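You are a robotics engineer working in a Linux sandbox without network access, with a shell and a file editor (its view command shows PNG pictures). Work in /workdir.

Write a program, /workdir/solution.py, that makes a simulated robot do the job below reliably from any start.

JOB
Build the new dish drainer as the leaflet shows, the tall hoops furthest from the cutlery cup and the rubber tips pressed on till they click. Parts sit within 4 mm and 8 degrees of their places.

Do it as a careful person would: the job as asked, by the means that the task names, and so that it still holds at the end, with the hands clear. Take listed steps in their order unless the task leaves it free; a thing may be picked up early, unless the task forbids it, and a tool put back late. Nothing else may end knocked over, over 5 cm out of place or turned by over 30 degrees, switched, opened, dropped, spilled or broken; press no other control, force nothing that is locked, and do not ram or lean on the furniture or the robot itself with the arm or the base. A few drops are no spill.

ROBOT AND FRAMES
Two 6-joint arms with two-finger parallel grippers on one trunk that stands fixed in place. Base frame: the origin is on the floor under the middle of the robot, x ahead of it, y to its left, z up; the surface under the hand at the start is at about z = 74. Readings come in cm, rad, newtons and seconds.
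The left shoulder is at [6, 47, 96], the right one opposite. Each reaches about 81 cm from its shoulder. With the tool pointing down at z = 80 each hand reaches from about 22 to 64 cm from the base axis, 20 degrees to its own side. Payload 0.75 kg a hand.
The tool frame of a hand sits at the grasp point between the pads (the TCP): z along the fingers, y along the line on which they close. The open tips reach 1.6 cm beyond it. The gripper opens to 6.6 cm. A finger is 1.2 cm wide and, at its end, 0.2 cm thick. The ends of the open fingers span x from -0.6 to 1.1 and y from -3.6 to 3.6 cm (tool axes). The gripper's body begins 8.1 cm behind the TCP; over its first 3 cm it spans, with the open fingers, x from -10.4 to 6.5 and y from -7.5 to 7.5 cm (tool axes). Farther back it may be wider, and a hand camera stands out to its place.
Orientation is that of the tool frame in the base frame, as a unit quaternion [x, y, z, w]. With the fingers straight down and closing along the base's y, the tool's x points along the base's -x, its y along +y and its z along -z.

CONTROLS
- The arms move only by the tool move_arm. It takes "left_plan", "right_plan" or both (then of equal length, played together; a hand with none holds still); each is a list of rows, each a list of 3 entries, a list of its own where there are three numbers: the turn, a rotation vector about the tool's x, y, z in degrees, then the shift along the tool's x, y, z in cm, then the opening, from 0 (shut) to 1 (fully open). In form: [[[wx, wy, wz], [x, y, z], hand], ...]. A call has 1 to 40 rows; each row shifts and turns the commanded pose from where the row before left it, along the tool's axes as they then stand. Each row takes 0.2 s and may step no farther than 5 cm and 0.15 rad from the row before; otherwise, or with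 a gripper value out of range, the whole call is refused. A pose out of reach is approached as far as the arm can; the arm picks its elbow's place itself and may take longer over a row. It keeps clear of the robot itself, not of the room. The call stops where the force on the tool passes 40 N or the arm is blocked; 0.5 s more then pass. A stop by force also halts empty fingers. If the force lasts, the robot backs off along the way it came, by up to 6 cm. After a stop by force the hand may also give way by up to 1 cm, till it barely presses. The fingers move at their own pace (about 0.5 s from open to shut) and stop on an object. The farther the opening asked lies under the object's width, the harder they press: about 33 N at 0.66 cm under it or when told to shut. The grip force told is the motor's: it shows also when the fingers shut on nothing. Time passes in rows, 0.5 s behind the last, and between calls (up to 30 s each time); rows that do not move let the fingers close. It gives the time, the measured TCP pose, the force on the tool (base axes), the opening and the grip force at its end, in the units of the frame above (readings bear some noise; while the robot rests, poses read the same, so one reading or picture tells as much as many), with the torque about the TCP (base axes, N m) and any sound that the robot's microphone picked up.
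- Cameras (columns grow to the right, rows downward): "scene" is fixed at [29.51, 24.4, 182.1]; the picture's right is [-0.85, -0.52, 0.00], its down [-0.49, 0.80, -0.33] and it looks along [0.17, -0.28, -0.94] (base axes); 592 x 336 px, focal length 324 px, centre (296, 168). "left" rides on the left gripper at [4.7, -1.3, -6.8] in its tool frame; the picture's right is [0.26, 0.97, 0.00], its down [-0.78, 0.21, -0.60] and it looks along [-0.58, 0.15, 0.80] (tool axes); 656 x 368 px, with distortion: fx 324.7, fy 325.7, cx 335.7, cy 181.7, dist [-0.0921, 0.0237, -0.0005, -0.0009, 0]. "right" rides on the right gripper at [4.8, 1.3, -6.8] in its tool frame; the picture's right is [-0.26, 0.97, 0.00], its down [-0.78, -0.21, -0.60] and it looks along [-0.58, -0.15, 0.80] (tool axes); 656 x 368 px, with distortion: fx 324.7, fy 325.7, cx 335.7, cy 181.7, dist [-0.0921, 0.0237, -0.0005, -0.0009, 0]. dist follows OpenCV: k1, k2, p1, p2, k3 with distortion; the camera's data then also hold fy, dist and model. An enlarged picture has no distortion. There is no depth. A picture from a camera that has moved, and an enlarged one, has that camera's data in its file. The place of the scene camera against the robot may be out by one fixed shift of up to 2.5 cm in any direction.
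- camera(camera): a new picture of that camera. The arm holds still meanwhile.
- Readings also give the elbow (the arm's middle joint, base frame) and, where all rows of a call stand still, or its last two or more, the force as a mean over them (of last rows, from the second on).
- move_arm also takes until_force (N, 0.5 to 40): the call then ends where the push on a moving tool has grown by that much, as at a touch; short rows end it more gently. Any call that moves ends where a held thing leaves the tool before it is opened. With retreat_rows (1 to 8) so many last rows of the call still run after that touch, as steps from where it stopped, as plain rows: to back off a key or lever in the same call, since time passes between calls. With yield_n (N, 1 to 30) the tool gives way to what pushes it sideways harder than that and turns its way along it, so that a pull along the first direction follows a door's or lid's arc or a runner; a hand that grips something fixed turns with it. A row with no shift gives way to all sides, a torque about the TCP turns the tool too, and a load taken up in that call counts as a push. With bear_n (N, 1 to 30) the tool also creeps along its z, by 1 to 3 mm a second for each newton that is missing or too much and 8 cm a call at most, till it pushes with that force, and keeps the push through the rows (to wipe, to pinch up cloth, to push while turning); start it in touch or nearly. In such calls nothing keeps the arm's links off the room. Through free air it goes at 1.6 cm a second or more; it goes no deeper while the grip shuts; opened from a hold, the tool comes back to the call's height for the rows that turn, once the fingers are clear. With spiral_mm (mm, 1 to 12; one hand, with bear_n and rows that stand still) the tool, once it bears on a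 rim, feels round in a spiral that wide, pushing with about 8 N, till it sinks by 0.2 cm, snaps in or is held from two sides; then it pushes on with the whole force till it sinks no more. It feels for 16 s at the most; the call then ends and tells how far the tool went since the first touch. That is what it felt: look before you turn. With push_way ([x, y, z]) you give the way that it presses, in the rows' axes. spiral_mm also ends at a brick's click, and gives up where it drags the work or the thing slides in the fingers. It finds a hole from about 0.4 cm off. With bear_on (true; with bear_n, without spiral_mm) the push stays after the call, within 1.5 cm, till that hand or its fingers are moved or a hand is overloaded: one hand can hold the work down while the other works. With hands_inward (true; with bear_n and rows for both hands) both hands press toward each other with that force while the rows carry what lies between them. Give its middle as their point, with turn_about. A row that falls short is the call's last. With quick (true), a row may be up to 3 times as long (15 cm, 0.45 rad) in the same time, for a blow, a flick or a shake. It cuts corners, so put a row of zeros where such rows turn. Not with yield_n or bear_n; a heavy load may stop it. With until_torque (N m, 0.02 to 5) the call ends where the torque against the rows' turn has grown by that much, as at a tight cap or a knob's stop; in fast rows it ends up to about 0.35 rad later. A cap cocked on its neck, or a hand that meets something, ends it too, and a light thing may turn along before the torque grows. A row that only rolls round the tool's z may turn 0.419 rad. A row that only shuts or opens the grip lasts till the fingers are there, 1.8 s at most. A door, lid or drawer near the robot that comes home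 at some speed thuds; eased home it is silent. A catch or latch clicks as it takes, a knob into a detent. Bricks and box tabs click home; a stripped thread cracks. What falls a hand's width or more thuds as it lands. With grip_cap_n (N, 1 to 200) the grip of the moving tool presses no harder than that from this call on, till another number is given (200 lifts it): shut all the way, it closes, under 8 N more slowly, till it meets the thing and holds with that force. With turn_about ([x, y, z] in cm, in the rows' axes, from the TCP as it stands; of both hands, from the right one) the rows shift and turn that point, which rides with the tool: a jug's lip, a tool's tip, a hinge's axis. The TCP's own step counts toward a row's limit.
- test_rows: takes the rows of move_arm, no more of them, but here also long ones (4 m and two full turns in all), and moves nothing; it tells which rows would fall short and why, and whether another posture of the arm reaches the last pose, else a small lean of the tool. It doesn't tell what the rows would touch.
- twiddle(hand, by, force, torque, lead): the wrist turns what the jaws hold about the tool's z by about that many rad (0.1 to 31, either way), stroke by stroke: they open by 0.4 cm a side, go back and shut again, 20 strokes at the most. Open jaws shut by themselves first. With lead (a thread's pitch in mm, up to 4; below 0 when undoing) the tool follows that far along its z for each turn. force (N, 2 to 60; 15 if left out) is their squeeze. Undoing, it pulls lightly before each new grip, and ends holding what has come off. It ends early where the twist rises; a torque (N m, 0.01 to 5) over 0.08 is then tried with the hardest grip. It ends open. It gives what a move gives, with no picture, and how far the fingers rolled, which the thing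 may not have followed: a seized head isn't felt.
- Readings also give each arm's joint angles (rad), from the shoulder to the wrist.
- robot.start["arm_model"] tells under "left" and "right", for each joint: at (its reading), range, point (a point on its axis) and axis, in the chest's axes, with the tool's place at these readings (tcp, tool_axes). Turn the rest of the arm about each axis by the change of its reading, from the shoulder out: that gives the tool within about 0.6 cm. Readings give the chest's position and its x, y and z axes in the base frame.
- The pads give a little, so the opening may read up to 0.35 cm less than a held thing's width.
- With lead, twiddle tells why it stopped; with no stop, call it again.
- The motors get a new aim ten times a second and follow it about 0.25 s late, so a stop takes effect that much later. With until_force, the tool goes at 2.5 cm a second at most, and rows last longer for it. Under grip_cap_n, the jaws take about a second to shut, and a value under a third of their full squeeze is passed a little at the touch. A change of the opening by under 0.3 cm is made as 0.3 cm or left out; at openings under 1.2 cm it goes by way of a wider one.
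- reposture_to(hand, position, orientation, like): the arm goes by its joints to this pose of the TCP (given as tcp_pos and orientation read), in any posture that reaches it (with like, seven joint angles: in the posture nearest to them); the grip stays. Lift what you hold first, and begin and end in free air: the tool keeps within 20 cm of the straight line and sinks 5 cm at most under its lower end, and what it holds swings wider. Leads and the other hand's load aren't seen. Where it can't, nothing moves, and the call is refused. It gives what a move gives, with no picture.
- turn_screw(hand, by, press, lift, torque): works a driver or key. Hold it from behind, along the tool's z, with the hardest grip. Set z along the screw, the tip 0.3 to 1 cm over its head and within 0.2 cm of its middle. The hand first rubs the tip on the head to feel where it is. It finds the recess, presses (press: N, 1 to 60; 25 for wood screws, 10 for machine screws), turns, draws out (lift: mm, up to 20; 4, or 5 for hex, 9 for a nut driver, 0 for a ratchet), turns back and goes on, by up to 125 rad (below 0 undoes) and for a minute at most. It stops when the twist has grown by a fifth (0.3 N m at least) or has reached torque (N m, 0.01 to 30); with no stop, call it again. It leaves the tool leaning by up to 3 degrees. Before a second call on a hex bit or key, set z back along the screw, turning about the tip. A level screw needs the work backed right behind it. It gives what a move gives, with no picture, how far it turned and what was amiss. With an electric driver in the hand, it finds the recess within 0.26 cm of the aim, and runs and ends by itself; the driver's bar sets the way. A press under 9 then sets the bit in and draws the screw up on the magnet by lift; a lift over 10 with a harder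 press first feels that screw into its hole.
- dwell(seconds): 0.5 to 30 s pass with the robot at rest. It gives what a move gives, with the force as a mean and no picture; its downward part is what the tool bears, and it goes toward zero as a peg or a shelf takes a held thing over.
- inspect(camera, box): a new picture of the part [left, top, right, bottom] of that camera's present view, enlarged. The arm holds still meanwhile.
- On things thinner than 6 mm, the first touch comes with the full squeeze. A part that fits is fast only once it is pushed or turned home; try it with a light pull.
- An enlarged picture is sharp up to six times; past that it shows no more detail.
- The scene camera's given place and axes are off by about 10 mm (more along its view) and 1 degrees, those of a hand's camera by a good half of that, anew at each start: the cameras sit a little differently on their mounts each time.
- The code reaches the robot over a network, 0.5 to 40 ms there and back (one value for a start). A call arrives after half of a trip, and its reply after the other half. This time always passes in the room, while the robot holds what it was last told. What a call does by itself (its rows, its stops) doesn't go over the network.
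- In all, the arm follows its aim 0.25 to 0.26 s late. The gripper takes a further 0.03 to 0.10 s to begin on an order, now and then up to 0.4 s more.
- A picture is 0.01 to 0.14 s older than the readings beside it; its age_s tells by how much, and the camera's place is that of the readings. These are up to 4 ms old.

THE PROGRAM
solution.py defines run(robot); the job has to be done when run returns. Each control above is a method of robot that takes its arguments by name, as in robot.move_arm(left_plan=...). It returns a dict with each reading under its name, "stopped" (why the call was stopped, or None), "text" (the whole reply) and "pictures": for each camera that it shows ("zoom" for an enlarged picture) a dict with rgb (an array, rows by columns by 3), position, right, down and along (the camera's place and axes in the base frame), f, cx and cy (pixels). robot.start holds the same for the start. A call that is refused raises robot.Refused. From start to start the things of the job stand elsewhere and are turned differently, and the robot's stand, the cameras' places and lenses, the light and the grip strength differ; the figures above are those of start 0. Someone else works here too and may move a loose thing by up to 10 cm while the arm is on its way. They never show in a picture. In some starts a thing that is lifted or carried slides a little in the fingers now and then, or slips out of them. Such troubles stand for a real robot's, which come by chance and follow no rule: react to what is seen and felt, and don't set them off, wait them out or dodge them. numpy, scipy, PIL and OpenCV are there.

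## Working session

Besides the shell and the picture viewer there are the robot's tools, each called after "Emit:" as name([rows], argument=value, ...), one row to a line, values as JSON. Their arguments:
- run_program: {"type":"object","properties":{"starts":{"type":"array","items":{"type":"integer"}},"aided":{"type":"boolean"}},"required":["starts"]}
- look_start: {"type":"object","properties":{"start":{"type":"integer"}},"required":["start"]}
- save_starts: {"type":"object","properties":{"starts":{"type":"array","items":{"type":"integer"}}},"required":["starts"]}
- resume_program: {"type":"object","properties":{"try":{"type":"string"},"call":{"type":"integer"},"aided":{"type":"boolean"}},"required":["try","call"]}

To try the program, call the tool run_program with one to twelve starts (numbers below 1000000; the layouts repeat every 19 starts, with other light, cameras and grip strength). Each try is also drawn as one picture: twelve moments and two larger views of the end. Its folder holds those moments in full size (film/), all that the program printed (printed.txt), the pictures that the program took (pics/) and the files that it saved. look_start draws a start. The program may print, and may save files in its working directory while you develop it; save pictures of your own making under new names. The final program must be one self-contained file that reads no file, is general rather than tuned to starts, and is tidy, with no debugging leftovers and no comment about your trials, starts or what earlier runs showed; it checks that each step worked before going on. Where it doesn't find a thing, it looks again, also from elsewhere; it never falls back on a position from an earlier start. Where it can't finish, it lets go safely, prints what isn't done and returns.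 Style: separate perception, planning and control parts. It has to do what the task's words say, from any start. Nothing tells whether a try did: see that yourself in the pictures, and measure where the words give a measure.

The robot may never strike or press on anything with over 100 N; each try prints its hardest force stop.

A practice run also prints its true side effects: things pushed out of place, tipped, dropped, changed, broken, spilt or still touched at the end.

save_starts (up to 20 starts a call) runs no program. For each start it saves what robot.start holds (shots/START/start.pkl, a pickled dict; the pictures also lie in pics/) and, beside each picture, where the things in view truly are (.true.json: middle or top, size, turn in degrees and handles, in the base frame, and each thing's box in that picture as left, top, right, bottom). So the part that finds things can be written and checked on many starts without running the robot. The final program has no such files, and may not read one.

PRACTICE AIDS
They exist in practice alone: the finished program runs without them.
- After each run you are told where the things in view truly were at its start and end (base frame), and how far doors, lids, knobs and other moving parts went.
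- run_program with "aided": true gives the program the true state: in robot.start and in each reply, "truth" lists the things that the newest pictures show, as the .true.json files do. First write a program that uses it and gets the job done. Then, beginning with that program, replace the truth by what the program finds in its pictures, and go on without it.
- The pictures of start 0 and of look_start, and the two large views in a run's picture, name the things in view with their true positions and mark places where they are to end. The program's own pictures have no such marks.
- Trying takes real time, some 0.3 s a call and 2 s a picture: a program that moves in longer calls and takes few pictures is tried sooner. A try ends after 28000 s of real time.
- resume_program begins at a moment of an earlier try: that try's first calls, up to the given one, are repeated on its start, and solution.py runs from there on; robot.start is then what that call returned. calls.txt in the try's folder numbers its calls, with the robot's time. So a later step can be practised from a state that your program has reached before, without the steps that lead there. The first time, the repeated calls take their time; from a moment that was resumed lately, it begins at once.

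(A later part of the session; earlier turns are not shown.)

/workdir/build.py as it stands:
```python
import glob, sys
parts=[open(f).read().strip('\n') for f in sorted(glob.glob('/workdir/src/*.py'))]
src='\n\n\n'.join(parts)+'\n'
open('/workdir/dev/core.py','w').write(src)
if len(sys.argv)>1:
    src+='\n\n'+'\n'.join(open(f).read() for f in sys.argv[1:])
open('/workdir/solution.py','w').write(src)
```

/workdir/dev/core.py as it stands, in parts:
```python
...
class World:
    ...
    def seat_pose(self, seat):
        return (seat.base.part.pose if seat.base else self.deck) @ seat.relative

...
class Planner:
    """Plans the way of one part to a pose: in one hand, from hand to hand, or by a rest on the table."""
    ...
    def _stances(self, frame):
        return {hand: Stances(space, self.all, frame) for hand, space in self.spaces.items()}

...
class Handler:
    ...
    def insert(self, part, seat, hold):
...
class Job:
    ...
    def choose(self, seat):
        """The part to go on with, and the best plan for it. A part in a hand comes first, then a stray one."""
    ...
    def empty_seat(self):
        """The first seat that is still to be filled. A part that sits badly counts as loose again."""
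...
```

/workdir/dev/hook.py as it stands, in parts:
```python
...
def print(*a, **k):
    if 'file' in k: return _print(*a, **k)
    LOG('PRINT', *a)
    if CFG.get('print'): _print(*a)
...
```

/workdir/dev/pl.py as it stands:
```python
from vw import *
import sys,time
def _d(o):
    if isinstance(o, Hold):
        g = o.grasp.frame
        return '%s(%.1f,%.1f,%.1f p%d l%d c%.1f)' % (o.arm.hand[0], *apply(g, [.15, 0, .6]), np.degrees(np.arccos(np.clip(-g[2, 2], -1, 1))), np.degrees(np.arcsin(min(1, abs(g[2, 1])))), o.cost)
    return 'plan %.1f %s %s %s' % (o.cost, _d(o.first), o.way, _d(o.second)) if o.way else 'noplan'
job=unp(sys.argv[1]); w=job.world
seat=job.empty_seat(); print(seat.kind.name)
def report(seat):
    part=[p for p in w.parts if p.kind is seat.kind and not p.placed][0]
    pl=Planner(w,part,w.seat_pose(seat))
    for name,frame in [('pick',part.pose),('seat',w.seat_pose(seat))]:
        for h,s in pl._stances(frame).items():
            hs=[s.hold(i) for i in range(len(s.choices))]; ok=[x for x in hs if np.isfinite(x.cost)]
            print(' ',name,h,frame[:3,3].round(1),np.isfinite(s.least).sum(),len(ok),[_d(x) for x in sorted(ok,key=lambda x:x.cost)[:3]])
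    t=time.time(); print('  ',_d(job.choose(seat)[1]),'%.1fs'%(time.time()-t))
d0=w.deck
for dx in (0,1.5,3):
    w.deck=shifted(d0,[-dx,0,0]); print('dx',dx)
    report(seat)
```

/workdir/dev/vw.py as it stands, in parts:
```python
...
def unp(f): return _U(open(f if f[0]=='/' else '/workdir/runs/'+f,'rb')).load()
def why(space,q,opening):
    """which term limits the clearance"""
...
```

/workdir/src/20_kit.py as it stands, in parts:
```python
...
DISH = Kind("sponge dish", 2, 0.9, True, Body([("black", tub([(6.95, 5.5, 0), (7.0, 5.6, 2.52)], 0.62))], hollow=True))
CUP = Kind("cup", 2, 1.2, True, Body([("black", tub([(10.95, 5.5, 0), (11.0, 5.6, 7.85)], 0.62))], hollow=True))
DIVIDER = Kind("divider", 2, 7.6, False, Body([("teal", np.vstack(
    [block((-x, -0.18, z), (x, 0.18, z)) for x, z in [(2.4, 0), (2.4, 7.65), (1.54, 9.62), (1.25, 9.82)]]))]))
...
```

```bash
cd /workdir && cat src/46_search.py src/74_inspector.py
```

```text
# ======================================================================================
# Perception: finding parts
# ======================================================================================
def spread_out(places, scores, count, cell=2.0, most=20):
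    """Indices of the best scores, with no more than most of them from one cell of space."""
    order = np.argsort(-scores)
    cells = np.floor(places[order] / cell) @ [1, 1e3, 1e6]
    grouped = np.argsort(cells, kind="stable")
    ranks = np.arange(len(cells)) - np.searchsorted(cells[grouped], cells[grouped])
    return order[np.sort(grouped[ranks < most])[:count]]


class Search:
    """Finds parts in a box by how surely their materials fill its cells in several views at once."""

    CELL = 0.35
    CONTRAST = {"black": 1.0, "beech": 0.5, "teal": 0.7}

    def __init__(self, views, low, high, table):
        self.views, self.low, self.table = views, np.asarray(low, float), table
        self.random = np.random.default_rng(0)
        cells = np.stack(np.meshgrid(*map(np.arange, low, high, [self.CELL] * 3), indexing="ij"), axis=-1)
        self.pixels = [view.project(cells).astype(np.float32) for view in views]
        self.scales = [view.focal[0] / np.linalg.norm(cells.mean(axis=(0, 1, 2)) - view.pose[:3, 3]) for view in views]

    def _filling(self, material, width):
        """From 0 to 1 for each cell: how surely it lies in a thing of this material that is no wider than width."""
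        sums = 0
        for view, pixels, scale in zip(self.views, self.pixels, self.scales):
            hidden = (view.cover[..., 1] >= 0) & (view.cover[..., 1] != MATERIALS.index("deck"))
            free = 1 - cv2.dilate(hidden.astype(np.uint8), np.ones((5, 5))).astype(np.float32)
            free[[0, -1]] = free[:, [0, -1]] = 0
            tone = cv2.GaussianBlur(view.tone(material), (0, 0), 0.8)
            rise = cv2.morphologyEx(tone, cv2.MORPH_TOPHAT, np.ones((int(width * scale) | 1,) * 2))
            sums = sums + sample(np.dstack([np.clip(rise / self.CONTRAST[material] * 1.5 - 0.5, 0, 1) * free, free]), pixels)
        return sums[..., 0] / (sums[..., 1] + 0.7)

    def _scores(self, fillings, body, turns, places):
        total = 0
        for material, points in body.core.items():
            cells = ((points @ turns.swapaxes(1, 2) + (places - self.low)[:, None]) / self.CELL + 1.5).astype(int)
            filling = fillings[material]
            total = total + filling.take(np.ravel_multi_index(cells.T, filling.shape, mode="clip")).sum(axis=0)
        return total / sum(map(len, body.core.values()))

    def _proposals(self, body, upright):
        """Poses at which the body is well filled, the best first."""
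        width = 3.0 * np.sort(body.high - body.low)[0] + 1.5 if len(body.pieces) > 1 else 1.8 * np.median(body.high - body.low)
        fillings = {material: np.pad(self._filling(material, width), 1) for material in body.core}
        material, points = max(body.core.items(), key=lambda item: len(item[1]))
        seeds = (np.argwhere(fillings[material] > 0.4) - 1) * self.CELL + self.low
        if not len(seeds):
            return []
        random, count = self.random, 60000
        turns = Rotation.from_rotvec(np.outer(random.uniform(-np.pi, np.pi, count), Z))
        if not upright:
            rests = Rotation.from_rotvec(np.array([0 * X, X, -X, Y, -Y, 2 * X]) * np.pi / 2)[random.integers(6, size=count)]
            turns = turns * Rotation.from_rotvec(random.normal(size=(count, 3)) * random.uniform(0, 0.8, (count, 1)) ** 2) * rests
        turns = turns.as_matrix()
        places = random.choice(seeds, count) - np.einsum("nij,nj->ni", turns, random.choice(points, count))
        free = np.array([0, 0, 1, 1, 1, 0] if upright else [1] * 6)
        if upright:
            places[:, 2] = self.table + TRAY_FLOOR
        scores = self._scores(fillings, body, turns, places)
        best = spread_out(places + turns @ body.middle, scores, 600)
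        turns, places, scores = turns[best], places[best], scores[best]
        for size in np.geomspace(0.6, 0.1, 60):
            steps = random.normal(size=(len(best), 6)) * free * np.repeat([0.2, 1], 3) * size
            new_turns = Rotation.from_rotvec(steps[:, :3]).as_matrix() @ turns
            new_places = places + steps[:, 3:] + (turns - new_turns) @ body.middle
            new_scores = self._scores(fillings, body, new_turns, new_places)
            better = new_scores > scores
            turns[better], places[better], scores[better] = new_turns[better], new_places[better], new_scores[better]
        middles, chosen = places + turns @ body.middle, []
        for k in np.argsort(-scores):
            near = np.linalg.norm(middles[chosen] - middles[k], axis=1) < 1.5
            if scores[k] > 0.3 and not np.any(near & (turns[chosen, :, 2] @ turns[k, :, 2] > 0.8)):
                chosen.append(k)
        return [pose(turns[k], places[k]) for k in chosen]

    def stand(self, points, around, things):
        """The level pose near around at which these points are best filled with black, apart from known things."""
        for view in self.views:
            covered(view, things)
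        reach, best = round(12 / self.CELL), (-np.inf, around)
        filling = np.pad(self._filling("black", 3.0), [(2 * reach, 2 * reach)] * 2 + [(0, 0)])
        for turn in np.radians(np.arange(-30, 31)):
            frame = around @ pose(rot_z(turn))
            cells = ((apply(frame, points) - self.low) / self.CELL + 0.5).astype(int) + [reach, reach, 0]
            scores = sum(filling[x:x + 2 * reach + 1, y:y + 2 * reach + 1, z] for x, y, z in cells)
            if scores.max() > best[0]:
                cell = np.unravel_index(scores.argmax(), scores.shape)
                best = (scores.max(), shifted(frame, np.r_[np.subtract(cell, reach) * self.CELL, 0]))
        return best[1]

    def _fit(self, kind, guess, upright):
        """The fit of a part near this guess. One that is partly right is taken as the next guess."""
        body, best = kind.body, None
        for _ in range(4):
            if upright:
                subject = Subject(body, guess, guess, (0.03, 0.03, 0.1, 0.4, 0.4, 0.1), guess[2, 3] + holder_height(kind))
            else:
                subject = Subject(body, guess, guess @ pose(None, body.middle), (min(1 / body.size, 0.3),) * 3 + (0.4,) * 3, 0)
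            fit = Fit(self.views, subject)
            if best and fit.quality < best.quality + 0.02:
                break
            best, guess = fit, fit.pose
            if not 0.2 < fit.quality < 0.8:
                break
        return best

    def find(self, kind, most, things, upright):
        """The poses of up to so many parts of this kind, apart from these known (body, pose) pairs."""
        for view in self.views:
            covered(view, things)
        body, found = kind.body, []
        guesses = self._proposals(body, True)[:2 * most + 6] + ([] if upright else self._proposals(body, False)[:2 * most + 20])
        fits = [self._fit(kind, guess, upright) for guess in guesses]
        for fit in sorted(fits, key=lambda fit: -fit.quality - 0.05 * body.hollow * fit.pose[2, 2]):
            core = apply(fit.pose, np.vstack(list(body.core.values())))
            free = all(other.clearance(frame, core, 1.0) > 0 for other, frame in things + [(body, f) for f in found])
            if fit.quality > 0.53 and fit.doubt < 0.4 and free:
                found.append(fit.pose)
        return found[:most]
# ======================================================================================
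# Control: looking
# ======================================================================================
def resting(part):
    """The subject for a part that no hand holds."""
    frame, turn = part.pose, 0.04 if part.kind.turns == 2 else 1e-3
    hidden = part.kind.depth + 0.1 if part.placed and part.kind is not TIP else holder_height(part.kind)
    capped = part.kind is POST and any(other.carrier is part for other in part.world.parts)
    return Subject(part.body, frame, frame, (0.04, 0.04, turn, 0.15, 0.15, 1e-3 if capped else 0.3),
                   frame[2, 3] + hidden if lean(frame) < 0.25 else 0)


class Inspector:
    """Moves the hands' cameras to good places and brings the world up to date from what they show."""

    GOOD, FAIR = 0.65, 0.4

    def __init__(self, world, mover):
        self.world, self.mover, self.sights = world, mover, Sights(world)

    def _snap(self, arm, subject=None):
        if subject:
            reach = subject.body.box + np.sign(subject.body.box - subject.body.middle)
            view = arm.camera.zoom(apply(subject.guess, reach), arm.q)
        else:
            view = arm.camera.whole()
        view.blockers = self.world.robot_in_view(arm, view.q)
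        return view

    def _free(self, arm):
        self.mover.withdraw(arm)
        arm.set_jaws(FULL_OPENING)

    def _visit(self, arm, ranked):
        """Goes to the best of these postures to which there is a way. Gives what is known after a look from there."""
        return next((known for q, known in ranked[:5] if self.mover.travel(arm, q)), None)

    def _sight_deck(self, calibration, arm, count):
        """Takes pictures till the arm has so many sightings of the deck. Tells whether they all fit together."""
        world = self.world
        for attempt in range(45):
            if calibration.count(arm.hand) >= count or calibration.misfits >= 3:
                break
            found = bool(calibration.sightings) and attempt % 8 < 7
            middle = calibration.deck[:3, 3] if found else np.array([46, 0, world.table])
            steepest, scatter = (1.0, 6) if found else (0.6, 3 + attempt / 2)
            postures = self.sights.around(arm, middle + [-2, 0, 2], (21, 35), steepest, 10, scatter)
            with contextlib.suppress(Trouble):
                if self._visit(arm, [(q, True) for q in itertools.islice(postures, 5)]):
                    if calibration.add(arm.camera.whole(), middle):
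                        world.table, world.deck = calibration.table, calibration.deck
        self.mover.park(arm)
        return calibration.misfits < 3 and calibration.count(arm.hand) >= count / 2

    def calibrate(self):
        """Finds the deck, and fits both arms and their cameras to pictures of it. Begins anew if it is moved meanwhile."""
        world = self.world
        for _ in range(4):
            calibration = Calibration({hand: arm.camera for hand, arm in world.arms.items()})
            done = all(self._sight_deck(calibration, world.arms[hand], count)
                       for hand, count in [("left", 10), ("right", 16), ("left", 16)])
            if world.leaflet is None and len(calibration.sightings) > 2:
                world.leaflet = world.deck
            if done:
                return
        raise Trouble("the deck was not found")

    def seek(self, arms, low, high, count=6):
        """A search over this box, made of new pictures from these arms, or None if they cannot look there."""
        points = np.array(list(itertools.product(*np.linspace(0.9 * low + 0.1 * high, 0.1 * low + 0.9 * high, 5).T)))
        known, views = np.zeros((len(points), 3, 3)), []
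        for arm in arms:
            self._free(arm)
            for _ in range(count // len(arms)):
                after = self._visit(arm, self.sights.for_region(arm, points, known))
                if after is not None:
                    known = after
                    views.append(self._snap(arm))
        return Search(views, low, high, self.world.table) if len(views) > 1 else None

    def _fit(self, views, subject):
        fit = Fit(views, subject)
        if fit.quality > self.GOOD:
            return fit
        wide = Fit(views, subject._replace(spread=np.multiply(subject.spread, 3.5)))
        return max(fit, Fit(views, subject._replace(guess=wide.pose)), key=lambda fit: fit.quality)

    def measure(self, arm, subject, without, steepest=1.3, fewest=2, others=()):
        """The fit of a subject to new pictures from this arm and to the other views, or None if it does not show."""
        self._free(arm)
        things, views, fit = self.world.things(without), [], None
        known = np.diag(1 / np.square(subject.spread))
        while len(views) < fewest + 2:
            known = self._visit(arm, self.sights.for_subject(arm, subject, things, known, steepest, not views))
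            if known is None:
                break
            views.append(covered(self._snap(arm, subject), things))
            if len(views) >= fewest:
                fit = self._fit([*others, *views], subject)
                if fit.quality < self.GOOD and len(views) > fewest:
                    latest = self._fit([*others, *views[-fewest:]], subject)
                    fit = latest if latest.quality > fit.quality + 0.2 else fit
                if fit.quality > self.GOOD and fit.doubt < 0.07:
                    break
        return fit if fit and fit.quality > self.FAIR else None

    @staticmethod
    def _update(part, fit):
        if not fit:
            raise Lost(part)
        part.pose = fit.pose

    def _held(self, part):
        """The fit of a held part as the other hand's camera sees it. A tip is small enough to show in its own, too."""
        arm = part.holder
        subject = Subject(part.body, part.pose, backed(arm.tool, -0.5), (0.05, 0.08, 0.04, 0.3, 0.15, 0.3), 0)
        own = [covered(self._snap(arm, subject), self.world.things([part]))] if part.kind is TIP else []
        return self.measure(self.world.other(arm), subject, [part], others=own)

    def in_hand(self, part):
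        """Measures how a part sits in the fingers. Where it shows badly, it is held out for that and brought back."""
        arm, there, fit = part.holder, part.holder.tool, self._held(part)
        if fit and fit.doubt < 0.12:
            return self._update(part, fit)
        self.mover.park(self.world.other(arm))
        self.mover.withdraw(arm)
        self._visit(arm, [(q, True) for q in self.sights.held_out(arm)])
        self._update(part, self._held(part))
        self.mover.bring(arm, there)

    def at_rest(self, arm, part):
        """Measures a part that no hand holds."""
        self._update(part, self.measure(arm, resting(part), [part]))

    def near_hand(self, part):
        """Searches all round the fingers for a part that has swung in them. Tells whether it is there."""
        arm, reach = part.holder, part.body.size + 1
        search = self.seek([self.world.other(arm)], arm.tool[:3, 3] - reach, arm.tool[:3, 3] + reach, 4)
        for frame in search.find(part.kind, 1, self.world.things([part]), upright=False) if search else []:
            if part.body.clearance(frame, apply(arm.tool, np.outer([-1, 0, 1], Z)), 9) < 1:
                part.pose = frame
                return True
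        return False

    def glance(self, arm, part):
        """Tells whether a part shows, from where the hand stands, as it should, and then corrects its pose a little."""
        subject = resting(part)._replace(pivot=backed(arm.tool, -STAND_OFF), spread=(0.02, 0.02, 0.03, 0.15, 0.2, 0.06))
        fit = Fit([covered(self._snap(arm), self.world.things([part]))], subject)
        if fit.quality > self.GOOD:
            part.pose = fit.pose
        return fit.quality > self.GOOD

    def overview(self, parts):
        """Looks over the deck, and gives those of these parts that do not show clearly where they should be."""
        world, unclear = self.world, []
        corners = apply(world.deck, block((-17, -12, 1), (17, 12, 13)))
        views = []
        for arm in world.arms.values():
            search = self.seek([arm], corners.min(axis=0), corners.max(axis=0), 3)
            views += search.views if search else []
            self.mover.park(arm)
        for part in parts:
            fit = Fit([covered(view, world.things([part])) for view in views], resting(part)) if views else None
            if fit and fit.quality > self.GOOD and fit.doubt < 0.12:
                part.pose = fit.pose
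            else:
                unclear.append(part)
        return unclear

    def _sockets(self, arm, fewest):
        """The deck's pose by the holes of its sockets, or None if they are not near their places."""
        deck = self.world.deck
        fit = self.measure(arm, Subject(HOLES, deck, deck, (1e-4, 1e-4, 0.008, 0.15, 0.15, 0.03), 0), [DECK], 0.8, fewest)
        return stay_pose([*fit.pose[:2, 3], heading(fit.pose)], self.world.table) if fit and fit.quality > 0.5 else None

    def _deck_anew(self, arm):
        """Searches for the deck by its holes and by the wires that stand in them."""
        world = self.world
        wires = [apply(inverse(world.deck) @ part.pose, part.body.core["black"]) for part in world.parts
                 if part.placed and part.kind in (HANDLE, TALL_HOOP, LOW_HOOP)]
        corners = apply(world.deck, block((-22, -17, 0), (22, 17, 13)))
        surveyed, world.surveyed = world.surveyed, False
        try:
            search = self.seek([arm], corners.min(axis=0), corners.max(axis=0), 4)
        finally:
            world.surveyed = surveyed
        loose = [(part.body, part.pose) for part in world.parts if not part.placed]
        return search.stand(np.vstack([SOCKETS[:, :3], *wires]), world.deck, loose) if search else world.deck

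    def deck(self, arm):
        """Checks where the deck stands, and finds it anew if it has been moved. Tells how far it has gone."""
        world, before = self.world, self.world.deck
        for attempt in range(5):
            found = self._sockets(arm, 3 if attempt else 1)
            if found is None:
                world.deck = self._deck_anew(arm)
                continue
            moved = np.linalg.norm(apply(found, HOLES.box) - apply(before, HOLES.box), axis=1).max()
            if moved < 0.15 or attempt:
                world.deck = before if moved < 0.15 else found
                return moved
        raise Trouble("the deck was not found again")
```

```bash
cd /workdir/dev && python3 ../build.py >/dev/null; cat vw.py | head -60; timeout 500 python3 pl.py 037_start81/state/16_162.pkl 2>&1 | cut -c1-260
```

```text
import sys,pickle; sys.path.insert(0,'/workdir/dev')
from core import *
np.set_printoptions(precision=2,suppress=True,linewidth=200)
def load(run):
    d=pickle.load(open(f'/workdir/runs/{run}/data.pkl','rb'))
    for it in d['items']: it['view'].gray=it['view'].rgb.astype(np.float32).mean(2)
    return d
def sheet(ims,n=2,sc=1,out='/workdir/view/t.png',labels=None,gamma=1):
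    o=[]
    for k,im in enumerate(ims):
        im=np.ascontiguousarray(im[:,:,::-1]) if im.ndim==3 else cv2.cvtColor(im.astype(np.uint8),cv2.COLOR_GRAY2BGR)
        if gamma!=1: im=(255*(im/255.)**gamma).astype(np.uint8)
        if sc!=1: im=cv2.resize(im,None,fx=sc,fy=sc,interpolation=cv2.INTER_AREA if sc<1 else cv2.INTER_CUBIC)
        cv2.putText(im,str(labels[k] if labels else k),(3,14),0,.5,(0,255,255),1); o.append(im)
    h=max(i.shape[0] for i in o); w=max(i.shape[1] for i in o)
    o=[cv2.copyMakeBorder(i,0,h-i.shape[0],0,w-i.shape[1],0) for i in o]
    while len(o)%n: o.append(np.zeros_like(o[0]))
    cv2.imwrite(out,np.vstack([np.hstack(o[j:j+n]) for j in range(0,len(o),n)]))
def ortho(v,F,a,b,step=.02,grid=1):
    """resample the x-y plane of frame F; x right, y up; ticks each grid cm"""
    xs,ys=np.meshgrid(np.arange(a[0],a[1],step),np.arange(b[1],b[0],-step))
    im=sample(v.rgb,v.project(apply(F,np.stack([xs,ys,0*xs],-1)))).copy()
    for x in np.arange(np.ceil(a[0]/grid)*grid,a[1],grid):
        c=int(round((x-a[0])/step)); cv2.putText(im,'%g'%x,(c-6,im.shape[0]-4),0,.35,(255,0,0),1)
        for y in np.arange(np.ceil(b[0]/grid)*grid,b[1],grid):
            r=int(round((b[1]-y)/step)); cv2.drawMarker(im,(c,r),(255,0,0),0,3)
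    for y in np.arange(np.ceil(b[0]/grid)*grid,b[1],grid): cv2.putText(im,'%g'%y,(1,int((b[1]-y)/step)+3),0,.35,(255,0,0),1)
    return im
def hit(v,px,z=None,plane=None):
    d=v.pose[:3,:3]@np.r_[(np.array(px)-v.centre)/v.focal,1]; o=v.pose[:3,3]
    n,c=(Z,z) if plane is None else plane
    return o+d*(c-o@n)/(d@n)
def draw(f,gamma=1):
    ims=[]; k=0
    for o in f.outlines:
        im=o.view.rgb.copy()
        for p in o.pixels:
            ok=f.matched[k] if hasattr(f,'matched') and k<len(f.matched) else 0
            cv2.circle(im,tuple(int(round(a)) for a in p),1,(0,255,0) if ok else (255,0,0),-1); k+=1
        ims.append(im)
    return ims
import core
class _U(pickle.Unpickler):
    def persistent_load(s,k): return None if k=='robot' else eval(k,vars(core))
def unp(f): return _U(open(f if f[0]=='/' else '/workdir/runs/'+f,'rb')).load()
def why(space,q,opening):
    """which term limits the clearance"""
    things=space.arm.shape(q,opening)
    if space.carried: things.append((space.carried[0],things[-1][1]@space.carried[1]))
    placed=[apply(f,b.corners) for b,f in things]; out={}
    out['self']=things[1][0].distances(apply(inverse(things[1][1]),placed[3])).min()
    ac=np.vstack(placed[1:])[:,1]; out['wall']=min(ac.min()-space.walls[0],space.walls[1]-ac.max())
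    for k,(p,e) in enumerate(zip(placed,space.EXTRA)):
        if k>=2:
            out['floor%d'%k]=p[:,2].min()-space.floor+.7-2*e
            for j,(b,back) in enumerate(space.solids): out['solid%d_%d'%(j,k)]=b.distances(apply(back,p)).min()+.7-2*e
        for j,c in enumerate(space.clouds): out['link%d_thing%d/%d'%(k,j,len(space.clouds))]=things[k][0].clearance(things[k][1],c,9)-e
    return {k:round(float(v),2) for k,v in sorted(out.items(),key=lambda kv:kv[1])[:3]}
sponge dish
dx 0
  pick left [ 36.1 -42.2  74.2] 0 0 []
  pick right [ 36.1 -42.2  74.2] 450 123 ['r(-0.1,2.6,2.5 p4 l0 c0.0)', 'r(-0.1,2.6,2.5 p4 l0 c0.0)', 'r(1.8,2.6,2.5 p4 l0 c0.0)']
  seat left [ 47.7 -14.   75.4] 7 0 []
  seat right [ 47.7 -14.   75.4] 450 0 []
   noplan 5.0s
dx 1.5
  pick left [ 36.1 -42.2  74.2] 0 0 []
  pick right [ 36.1 -42.2  74.2] 450 123 ['r(-0.1,2.6,2.5 p4 l0 c0.0)', 'r(-0.1,2.6,2.5 p4 l0 c0.0)', 'r(1.8,2.6,2.5 p4 l0 c0.0)']
  seat left [ 46.2 -14.   75.4] 16 0 []
  seat right [ 46.2 -14.   75.4] 450 3 ['r(-1.9,2.6,2.5 p10 l0 c0.6)', 'r(-1.9,2.6,2.5 p4 l0 c1.1)', 'r(3.3,-1.6,2.5 p10 l0 c2.0)']
   plan 2.1 r(-1.9,2.6,2.5 p10 l0 c0.4) insert r(-1.9,2.6,2.5 p10 l0 c0.6) 0.2s
dx 3
  pick left [ 36.1 -42.2  74.2] 0 0 []
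  pick right [ 36.1 -42.2  74.2] 450 123 ['r(-0.1,2.6,2.5 p4 l0 c0.0)', 'r(-0.1,2.6,2.5 p4 l0 c0.0)', 'r(1.8,2.6,2.5 p4 l0 c0.0)']
  seat left [ 44.7 -14.   75.4] 28 0 []
  seat right [ 44.7 -14.   75.4] 450 42 ['r(-1.9,2.6,2.5 p10 l0 c0.6)', 'r(3.3,1.5,2.5 p0 l0 c0.7)', 'r(3.3,0.1,2.5 p4 l0 c0.8)']
   plan 1.8 r(3.3,1.5,2.5 p0 l0 c0.0) insert r(3.3,1.5,2.5 p0 l0 c0.7) 0.3s
```

View /workdir/runs/037_start81/film.png

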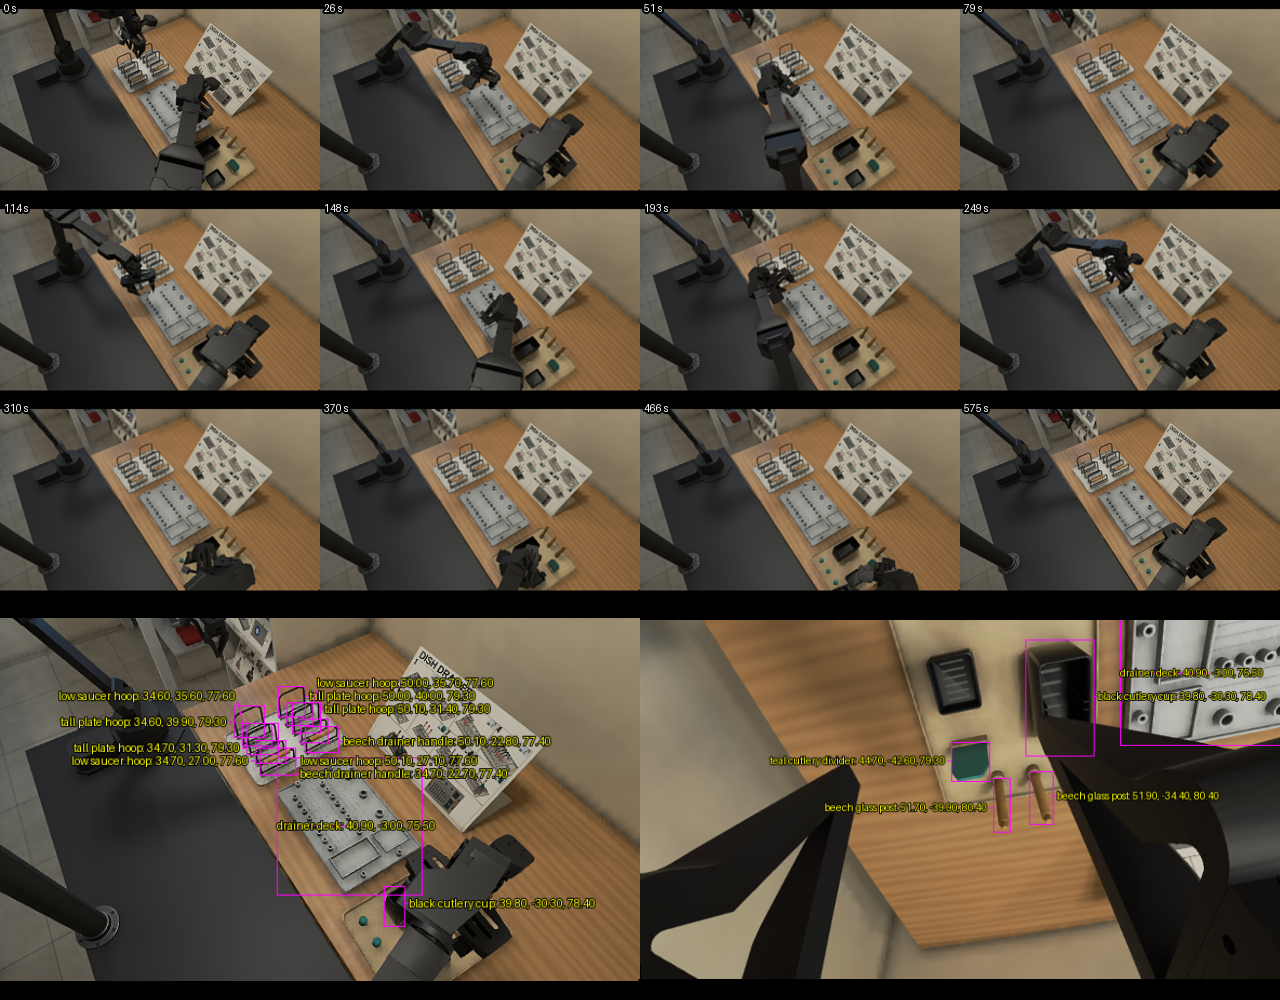

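```bash
cd /workdir/dev && cat > /tmp/t1.py <<'EOF'
import sys; sys.path.insert(0,'/workdir/dev')
from vw import *
import collections
job=unp('037_start81/state/16_162.pkl'); w=job.world
seat=job.empty_seat()
part=[p for p in w.parts if p.kind is seat.kind and not p.placed][0]
pl=Planner(w,part,w.seat_pose(seat))
s=pl._stances(w.seat_pose(seat))['right']
c=collections.Counter()
for i in range(0,len(s.choices),7):
    if not s.choices[i].fits: continue
    t=np.argmin(s.strain[i])
    k=min((list(why(s.space,q,s.choices[i].opening).items())[0] for q in s.postures[:4,i,t]),key=lambda kv:kv[1])
    c[k[0]]+=1
print(c)
print([(j,p.kind.name,p.placed) for j,p in enumerate([p for p in w.parts if p is not part])])
w.parts=[p for p in w.parts if p.placed or p.kind in (DISH,CUP,DIVIDER)]
print(job.choose(seat)[1].cost)
EOF
python3 /tmp/t1.py; cat ../src/20_kit.py | sed -n 1,200p
```

```text
Counter({'solid3_3': 28, 'link4_thing19/35': 10, 'link3_thing27/35': 4, 'floor3': 2, 'solid3_4': 2, 'link3_thing19/35': 1, 'link3_thing34/35': 1})
[(0, 'handle', False), (1, 'handle', False), (2, 'tall hoop', False), (3, 'tall hoop', False), (4, 'tall hoop', False), (5, 'tall hoop', False), (6, 'low hoop', False), (7, 'low hoop', False), (8, 'low hoop', False), (9, 'low hoop', False), (10, 'cup', False), (11, 'divider', False), (12, 'tip', False), (13, 'tip', False), (14, 'tip', False), (15, 'post', False), (16, 'post', False), (17, 'post', False), (18, 'handle', True), (19, 'handle', True), (20, 'tall hoop', True), (21, 'tall hoop', True), (22, 'tall hoop', True), (23, 'tall hoop', True), (24, 'low hoop', True), (25, 'low hoop', True), (26, 'low hoop', True), (27, 'low hoop', True), (28, 'post', True), (29, 'post', True), (30, 'post', True), (31, 'tip', True), (32, 'tip', True), (33, 'tip',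 True)]
inf
# ======================================================================================
# The kit. The deck's x runs along it toward the cup; each part has its origin at its foot.
# ======================================================================================
TABLE_Z = 74.0
TRAY_FLOOR, DECK_FLOOR = 0.4, 1.4
HOOP_PITCH, HOOP_SPAN, HANDLE_SPAN = 2.6, 9.0, 11.0
SOCKETS = np.array(
    [[-12.5 + HOOP_PITCH * i, -4.0 + s * HOOP_SPAN / 2, 2.9, 0.335, 0.7] for i in range(8) for s in (-1, 1)]
    + [[16.0 * end, s * HANDLE_SPAN / 2, 2.9, 0.335, 0.7] for end in (-1, 1) for s in (-1, 1)]
    + [[-10.98 + 7.495 * i, 8.18, 3.0, 0.75, 1.1] for i in range(3)])


def arch(span, height, corner):
    """The pieces of a wire bent into two legs and a bar."""
    side = [[span / 2, 0, 0]] + [[span / 2 - corner * (1 - np.cos(a)), 0, height - corner * (1 - np.sin(a))]
                                 for a in np.linspace(0, np.pi / 2, 5)]
    line = np.array(side + [[-x, y, z] for x, y, z in side[::-1]])
    return [("black", rod(a, b, 0.275)) for a, b in zip(line, line[1:])]


# Turns: how many turns about its upright axis leave a part alike. Depth: how far it goes into its place.
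# Stands: whether it may be set down on the table.
Kind = collections.namedtuple("Kind", "name turns depth stands body")
HANDLE = Kind("handle", 2, 1.6, False,
              Body(arch(HANDLE_SPAN, 5.15, 1.0) + [("beech", rod([-4.17, 0, 5.15], [4.17, 0, 5.15], 0.8, 24))]))
TALL_HOOP = Kind("tall hoop", 2, 1.6, False, Body(arch(HOOP_SPAN, 9.5, 2.0)))
LOW_HOOP = Kind("low hoop", 2, 1.6, False, Body(arch(HOOP_SPAN, 6.0, 2.0)))
POST = Kind("post", 24, 1.6, False, Body(
    [("beech", lathe([(0.68, 0), (0.68, 11.0)])), ("beech", lathe([(0.43, 11.0), (0.43, 12.05)]))], turned=True))
TIP = Kind("tip", 24, 1.1, True, Body([("teal", lathe([(0.93, 0), (0.93, 1.62), (0.62, 2.0)]))], turned=True))
DISH = Kind("sponge dish", 2, 0.9, True, Body([("black", tub([(6.95, 5.5, 0), (7.0, 5.6, 2.52)], 0.62))], hollow=True))
CUP = Kind("cup", 2, 1.2, True, Body([("black", tub([(10.95, 5.5, 0), (11.0, 5.6, 7.85)], 0.62))], hollow=True))
DIVIDER = Kind("divider", 2, 7.6, False, Body([("teal", np.vstack(
    [block((-x, -0.18, z), (x, 0.18, z)) for x, z in [(2.4, 0), (2.4, 7.65), (1.54, 9.62), (1.25, 9.82)]]))]))
CUP_SEAT, DISH_SEAT = (11.03, -4.5), (11.03, 6.8)
# The near wall of the cup's frame, by which the deck can be taken.
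LEDGE = Kind("deck", 2, 0.0, False, Body([("deck", block((-2.8, -0.16, 0), (2.8, 0.16, 1.2)))]))
LEDGE_PLACE = pose(None, [CUP_SEAT[0], CUP_SEAT[1] - 5.71, DECK_FLOOR])


def frame_walls(seat, length, top):
    half = np.array([3.18, length / 2])
    return [("deck", block((*(seat + low), DECK_FLOOR), (*(seat + high), top)))
            for side in (-1, 1) for way in np.eye(2)
            for low, high in [(-half * (1 - way) + side * way * (half - 0.33), half * (1 - way) + side * way * half)]]


DECK = Body([("deck", lathe([(r, DECK_FLOOR), (r, 3.0)], 12) + [u, v, 0]) for u, v, _, _, r in SOCKETS]
            + frame_walls(CUP_SEAT, 11.75, 2.6) + frame_walls(DISH_SEAT, 7.7, 2.25))
HOLES = Body([("hole", lathe([(r, z)]) + [u, v, 0]) for u, v, z, r, _ in SOCKETS])
DECK_PLATE = Body([("deck", block((-17.5, -12, 0), (17.5, 12, DECK_FLOOR)))])
LEAFLET = Body([("deck", np.vstack([block((-27, 14, 0), (27, 45, 0)), block((-27, 24, 32), (27, 45, 32))]))])

# Where the trays are looked for first: their middles against the deck, and what they should hold.
TRAYS = [((-34, -2.5), [HANDLE, TALL_HOOP, LOW_HOOP]), ((31, -2), [CUP, DISH, DIVIDER, POST, TIP])]


def holder_height(kind):
    """How much of a part's foot is hidden by what keeps it upright on its tray."""
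    return 0.0 if kind.stands else 1.7


class Seat:
    """The place of one part, on the deck or on the part in another seat."""

    def __init__(self, kind, position, turn=np.pi / 2, base=None):
        self.kind, self.base, self.relative = kind, base, pose(rot_z(turn), position)
        self.part = None


def leaflet_steps():
    """All seats, in the order in which they are filled."""
    handles = [Seat(HANDLE, [u, 0, DECK_FLOOR]) for u in SOCKETS[16:20:2, 0]]
    hoops = [Seat(TALL_HOOP if k < 4 else LOW_HOOP, [u, -4.0, DECK_FLOOR]) for k, u in enumerate(SOCKETS[:16:2, 0])]
    posts = [Seat(POST, [u, v, DECK_FLOOR]) for u, v in SOCKETS[[21, 20, 22], :2]]
    tips = [Seat(TIP, [0, 0, 11.0], base=post) for post in posts]
    dish, cup = Seat(DISH, [*DISH_SEAT, DECK_FLOOR]), Seat(CUP, [*CUP_SEAT, DECK_FLOOR])
    return [*handles, *hoops, *posts, *tips, dish, cup, Seat(DIVIDER, [0, 0, 0.3], base=cup)]
```

```bash
cd /workdir && cat src/76_handler.py src/72_mover.py
```

```text
# ======================================================================================
# Control: handling parts
# ======================================================================================
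TCP = np.zeros((1, 3))


def cornered(corner, tilt, aside, twist=0.0):
    """Tilts a box down toward this corner of its bottom, shifts it that way, by so much along both of its sides, and twists it."""
    way = np.sign(corner) * (1, 1, 0)
    return pose(rot_z(twist) @ rotation(tilt * cross(Z, way)), corner + aside * way) @ pose(None, -corner)


class Handler:
    """Picks parts up, passes them from hand to hand, sets them down and puts them in their seats."""

    def __init__(self, world, mover, inspector):
        self.world, self.mover, self.inspector = world, mover, inspector

    def _grip(self, arm, part, grasp):
        """Goes in from the stand-off and shuts the jaws on the part."""
        tool = part.pose @ grasp.frame
        arm.glide(backed(tool, STAND_OFF * 0.65), 5)
        arm.settle(backed(tool, STAND_OFF * 0.6), TCP, 0.1)
        arm.glide(tool, 3)
        if np.linalg.norm(arm.miss(tool, TCP)) > 0.7 or arm.settle(tool, TCP, 0.12, tries=3) > 0.3:
            raise Trouble(f"the fingers did not get round the {part.kind.name}")
        if not max(grasp.width - 0.55, 0.08) < arm.grip() < grasp.width + 0.35:
            arm.set_jaws(grasp.opening)
            raise Trouble(f"the fingers did not close on the {part.kind.name}")

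    def _let_go(self, part, seat=None):
        arm, opening = part.holder, part.grasp.opening
        part.pass_to(None, seat=seat)
        arm.bear(arm.q, 0)
        arm.set_jaws(opening)
        arm.glide(backed(arm.tool, STAND_OFF), 4)
        self.mover.withdraw(arm)

    def _approach(self, arm, part, grasp):
        """Takes the open hand to the stand-off before a part."""
        tool = part.pose @ grasp.frame
        ready = backed(tool, STAND_OFF)
        self.mover.withdraw(arm)
        arm.set_jaws(grasp.opening)
        self.mover.bring(arm, Space(self.world, arm, others=[]).way_out(ready, Z, grasp.opening), [ready, tool])
        arm.glide(ready, 8)

    def pick(self, part, hold):
        arm, grasp = hold.arm, hold.grasp
        part.pose = hold.frame
        self._approach(arm, part, grasp)
        if not self.inspector.glance(arm, part):
            self.inspector.at_rest(arm, part)
            self._approach(arm, part, grasp)
        self._grip(arm, part, grasp)
        part.pass_to(arm, grasp)
        arm.glide(shifted(arm.tool, 2.5 * Z), 4)
        self.mover.withdraw(arm)

    def hand_over(self, part, hold):
        giver, taker, grasp = part.holder, hold.arm, hold.grasp
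        self.mover.bring(giver, hold.frame @ inverse(part.relative))
        self.inspector.in_hand(part)
        if hands_apart(part.grasp.moved(inverse(part.relative)), grasp, giver.hand) < 0.3:
            raise Trouble(f"the {part.kind.name} has slid in the fingers")
        tool = part.pose @ grasp.frame
        taker.set_jaws(grasp.opening)
        self.mover.bring(taker, Space(self.world, taker).way_out(tool, -tool[:3, 2], grasp.opening, STAND_OFF))
        self._grip(taker, part, grasp)
        opening = part.grasp.opening
        part.pass_to(taker, grasp)
        giver.set_jaws(opening)
        giver.glide(Space(self.world, giver).way_out(giver.tool, -giver.tool[:3, 2], opening, STAND_OFF), 5)

    def _over(self, part, frame, height):
        """The tool pose that holds the part so high over this pose."""
        return shifted(frame, height * Z) @ inverse(part.relative)

    def _stops(self, part, frame):
        """Tool poses on the way down to this pose of the part, and on the way off without it."""
        there = self._over(part, frame, 0)
        return [shifted(backed(there, back), rise * Z) for back in (0, STAND_OFF) for rise in (0, 6, 12)]

    def _bring_over(self, part, frame, height):
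        arm, low = part.holder, self._over(part, frame, height)
        self.mover.bring(arm, Space(self.world, arm, others=[]).way_out(low, Z, arm.opening), self._stops(part, frame))

    def _check_in_hand(self, part, frame):
        """Measures how the part sits in the fingers, and gives up the way to frame if that has changed much."""
        before = part.relative
        self.inspector.in_hand(part)
        if np.linalg.norm(apply(before, part.body.marks) - apply(part.relative, part.body.marks), axis=1).max() > 1.2:
            raise Trouble(f"the {part.kind.name} has slid in the fingers")
        self.mover.make_room(part.holder, self._stops(part, frame))

    def set_down(self, part, hold):
        arm = part.holder
        self._bring_over(part, hold.frame, 3)
        self._check_in_hand(part, hold.frame)
        arm.glide(self._over(part, hold.frame, 0.6), 5)
        arm.glide(self._over(part, hold.frame, -0.1), 2)
        part.pose = hold.frame
        self._let_go(part)
        self.inspector.at_rest(self.world.other(arm), part)

    def put_away(self, part):
        """Lays a part, just as it is held, on the table in front of the deck."""
        corners = apply(part.pose, part.body.corners)
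        foot = np.r_[corners[:, :2].mean(axis=0), min(corners[:, 2].min(), part.holder.tool[2, 3] - 2)]
        frame = shifted(part.pose, apply(self.world.deck, [8 * SIDE[part.holder.hand], -15.5, 0.2]) - foot)
        self._bring_over(part, frame, 3)
        part.holder.glide(self._over(part, frame, 0), 3)
        self._let_go(part)

    def draw_deck(self, hold, distance):
        """Takes the deck by its ledge and draws it so far toward the robot. It turns a little as it comes."""
        world, arm, ledge = self.world, hold.arm, Part(self.world, LEDGE, hold.frame)
        self._approach(arm, ledge, hold.grasp)
        self._grip(arm, ledge, hold.grasp)
        start, way = arm.tool, -world.deck[:3, 1]
        q = arm.chain.reach(shifted(start, distance * way))
        for force in range(0, 22, 3):
            arm.bear(q, force, way)
            if (arm.tool - start)[:3, 3] @ way > distance - 0.5:
                break
        arm.bear(arm.q, 0)
        shift = (arm.tool - start)[:3, 3] * (1, 1, 0)
        world.deck = shifted(world.deck @ LEDGE_PLACE, shift) @ pose(rot_z(-0.035 * shift @ way)) @ inverse(LEDGE_PLACE)
        arm.set_jaws(hold.grasp.opening)
        arm.glide(backed(arm.tool, STAND_OFF), 4)
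        self.inspector.deck(arm)

    def _goal(self, part, seat):
        """The seat's pose, turned as the part is."""
        return min(self.world.seat_pose(seat) @ turns(part.kind), key=lambda frame: gap(frame, part.pose)[1])

    def _offset(self, part, goal):
        """How far the part's feet are beside their places, and how high over them."""
        offsets = apply(part.pose, part.body.feet) - apply(goal, part.body.feet)
        return np.linalg.norm(offsets[:, :2], axis=1).max(), offsets[:, 2].mean()

    def _line_up(self, part, goal):
        """Comes down in short steps till the part is just over its seat and in line with it."""
        arm, depth = part.holder, part.kind.depth
        for tolerance in (0.07, 0.09, 0.12, 0.15, 0.19, 0.23):
            arm.glide(self._over(part, goal, depth + 1.5), 5)
            for height in (1.1, 0.8, 0.55, 0.35):
                arm.follow([arm.chain.reach(self._over(part, goal, depth + height))], 0.15, learn=0.6)
            if self._offset(part, goal)[0] < tolerance:
                break
        return self._offset(part, goal)[0]

    def _sink(self, part, goal, height, enough):
        """Lowers a part toward this height. If it is held up above enough, it is pressed straight down so that its seat
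        can guide it. Tells whether it got that low."""
        arm = part.holder
        arm.glide(self._over(part, goal, height), 3)
        for force in (4, 7):
            if (reached := self._offset(part, goal)[1]) > enough:
                arm.bear(arm.chain.reach(self._over(part, goal, reached)), force)
        return self._offset(part, goal)[1] < enough

    def _lower(self, part, goal):
        """Lowers a part into its seat as far as it goes freely. Tells whether that is far enough."""
        self._line_up(part, goal)
        start, depth = self._offset(part, goal)[1], part.kind.depth
        stages = [(start - 0.9, start - 0.7)] + [(height, height + 0.8) for height in np.arange(depth - 2.0, 0.5, -2.2)]
        return all(self._sink(part, goal, *stage) for stage in stages) and (
            self._sink(part, goal, -0.35, 0.45) or self._offset(part, goal)[1] < 0.9)

    def _entry(self, part, goal, dip):
        """The corner by which a tub goes in, and its tilt: firmly held, steep, and with room for the hand."""
        arm, space = part.holder, Space(self.world, part.holder, others=[], loaded=False)

        def rating(entry):
            corner, tilt = entry
            q = arm.chain.reach(self._over(part, goal @ cornered(corner, tilt, 0.1), dip))
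            way = unit(apply(goal, corner) - goal[:3, 3])
            firmness = way @ (0.3 * (arm.tool - part.pose)[:3, 3] + 0.2 * unit(arm.tool[:3, 3] - arm.chain.shoulder))
            return 4 * min(space.clearance(q, arm.opening), 10 * arm.chain.room(q), 0.3) + firmness + 8 * tilt

        tilts = [tilt for tilt in (0.06, 0.09) if tilt * part.body.high[2] < 0.5]
        return max(itertools.product(part.body.feet, tilts), key=rating)

    def _tip_in(self, part, goal):
        """Brings a tub in by one corner, moves that into the corner of the frame, and presses it there while the tub is
        righted with a wiggle. Tells whether it has gone down."""
        arm, dip = part.holder, part.kind.depth - 0.7
        corner, tilt = self._entry(part, goal, dip)
        self._line_up(part, goal @ cornered(corner, tilt, -0.3))
        for aside in (-0.3, 0.3):
            arm.glide(self._over(part, goal @ cornered(corner, tilt, aside), dip), 2)
        push = goal[:3, :3] @ [*1.5 * np.sign(corner[:2]), -4]
        for share, twist in [(1, 0), (0.4, 0), (0.3, 0.03), (0.2, -0.03), (0, 0)]:
            arm.glide(self._over(part, goal @ cornered(corner, share * tilt, 0.1, twist), 0), 2.4, push)
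        return self._offset(part, goal)[1] < 0.55

    def _press(self, part, goal):
        """Presses a tip harder and harder, bringing it back in line as it drifts, till it clicks. Tells whether it did."""
        arm, snaps, aim = part.holder, part.holder.snaps, goal
        self._line_up(part, goal)
        arm.glide(self._over(part, goal, 0.5), 3)
        for force in (6, 10, 14, 18, 22) if self._offset(part, goal)[1] < 1.3 else ():
            aside = self._offset(part, goal)[0]
            if arm.snaps > snaps or aside > 0.6:
                break
            aim = shifted(aim, (aside > 0.3) * (goal - part.pose)[:3, 3] * (0.5, 0.5, 0))
            arm.bear(arm.chain.reach(self._over(part, aim, 0)), force)
        if arm.snaps == snaps:
            # The tip may yet click as the hand eases off. It then takes the post along, which has to go down again.
            arm.glide(self._over(part, goal, 0.9), 2)
            if arm.snaps > snaps:
                arm.glide(self._over(part, goal, 0.1), 2)
        return arm.snaps > snaps

    def insert(self, part, seat, hold):
        arm, observer, height = part.holder, self.world.other(part.holder), part.kind.depth + 2
        self._bring_over(part, hold.frame, height)
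        if seat.base:
            self.inspector.at_rest(observer, seat.base.part)
        elif self.inspector.deck(observer) > 1.0:
            raise Trouble("the deck has been moved")
        arm.glide(self._over(part, self._goal(part, seat), height + 3), 8)
        self._check_in_hand(part, self._goal(part, seat))
        goal = self._goal(part, seat)
        put_in = self._press if part.kind is TIP else self._tip_in if part.body.hollow else self._lower
        if not put_in(part, shifted(goal, 0.12 * (part.mishaps > 1) * rot_z(2.4 * part.mishaps) @ X)):
            arm.glide(self._over(part, goal, height), 4)
            raise Trouble(f"the {part.kind.name} did not go in")
        part.pose, seat.part = goal, part
        self._let_go(part, seat)
        self.inspector.at_rest(observer, part)
# ======================================================================================
# Control: moving through free air
# ======================================================================================
class Mover:
    """Takes the arms from place to place, clear of the things and of each other."""

    def __init__(self, world):
        self.world = world

    def withdraw(self, arm):
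        """Takes an arm out from among the things: an empty hand first back along its fingers, then up and inward."""
        space = Space(self.world, arm)
        inward = unit(Z + unit(arm.chain.shoulder - arm.tool[:3, 3]))
        ways = [(0.9, -arm.tool[:3, 2], STAND_OFF)] * (not self.world.held_by(arm)) + [(0.8 * ROOMY, Z, 17), (0.9, inward, 10)]
        for wanted, direction, most in ways:
            if space.clearance(arm.q, arm.opening) < wanted:
                arm.glide(space.way_out(arm.tool, direction, arm.opening, most=most), 7)

    def travel(self, arm, q):
        """Goes to these readings. Tells whether there was a way."""
        if not arm.in_step:
            arm.synchronise()
        path = Space(self.world, arm).route(arm.q, q, arm.opening)
        if path is not None and abs(q - arm.q).max() > 0.002:
            arm.trim *= 0.3
            arm.follow(path, 0.7 if self.world.held_by(arm) else 1.0, pause=1, learn=0.5)
            arm.in_step &= bool(abs(arm.q - q).max() < 0.03)
        return path is not None

    def park(self, arm):
        """Takes an arm up and to its own side."""
        self.withdraw(arm)
        for x, y, z in [(30, 40, 34), (24, 46, 38), (38, 34, 38)]:
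            if self.travel(arm, arm.chain.reach(pose(axes(-Z, Y), [x, -y * SIDE[arm.hand], self.world.table + z]))):
                return
        raise Trouble(f"the {arm.hand} arm finds no way aside")

    def make_room(self, arm, tools):
        """Takes the other arm aside if it is idle and would be near this one at any of these poses."""
        other, things = self.world.other(arm), [*self.world.parts, DECK]
        near, alone = Space(self.world, arm, things), Space(self.world, arm, things, [])
        postures = [] if self.world.held_by(other) else arm.chain.reach(np.array(tools))
        if any(near.clearance(q, arm.opening) < alone.clearance(q, arm.opening) for q in postures):
            self.park(other)

    def bring(self, arm, tool, onward=()):
        """Goes to this pose; the other arm makes room for that, and for going on to the onward poses."""
        other, q = self.world.other(arm), arm.chain.reach(tool)
        self.withdraw(arm)
        self.make_room(arm, [tool, *onward])
        for aside in [other] * (not self.world.held_by(other)) + [arm]:
            if self.travel(arm, q):
                return
            self.park(aside)
        if not self.travel(arm, q):
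            raise Trouble(f"the {arm.hand} arm finds no free way")
```

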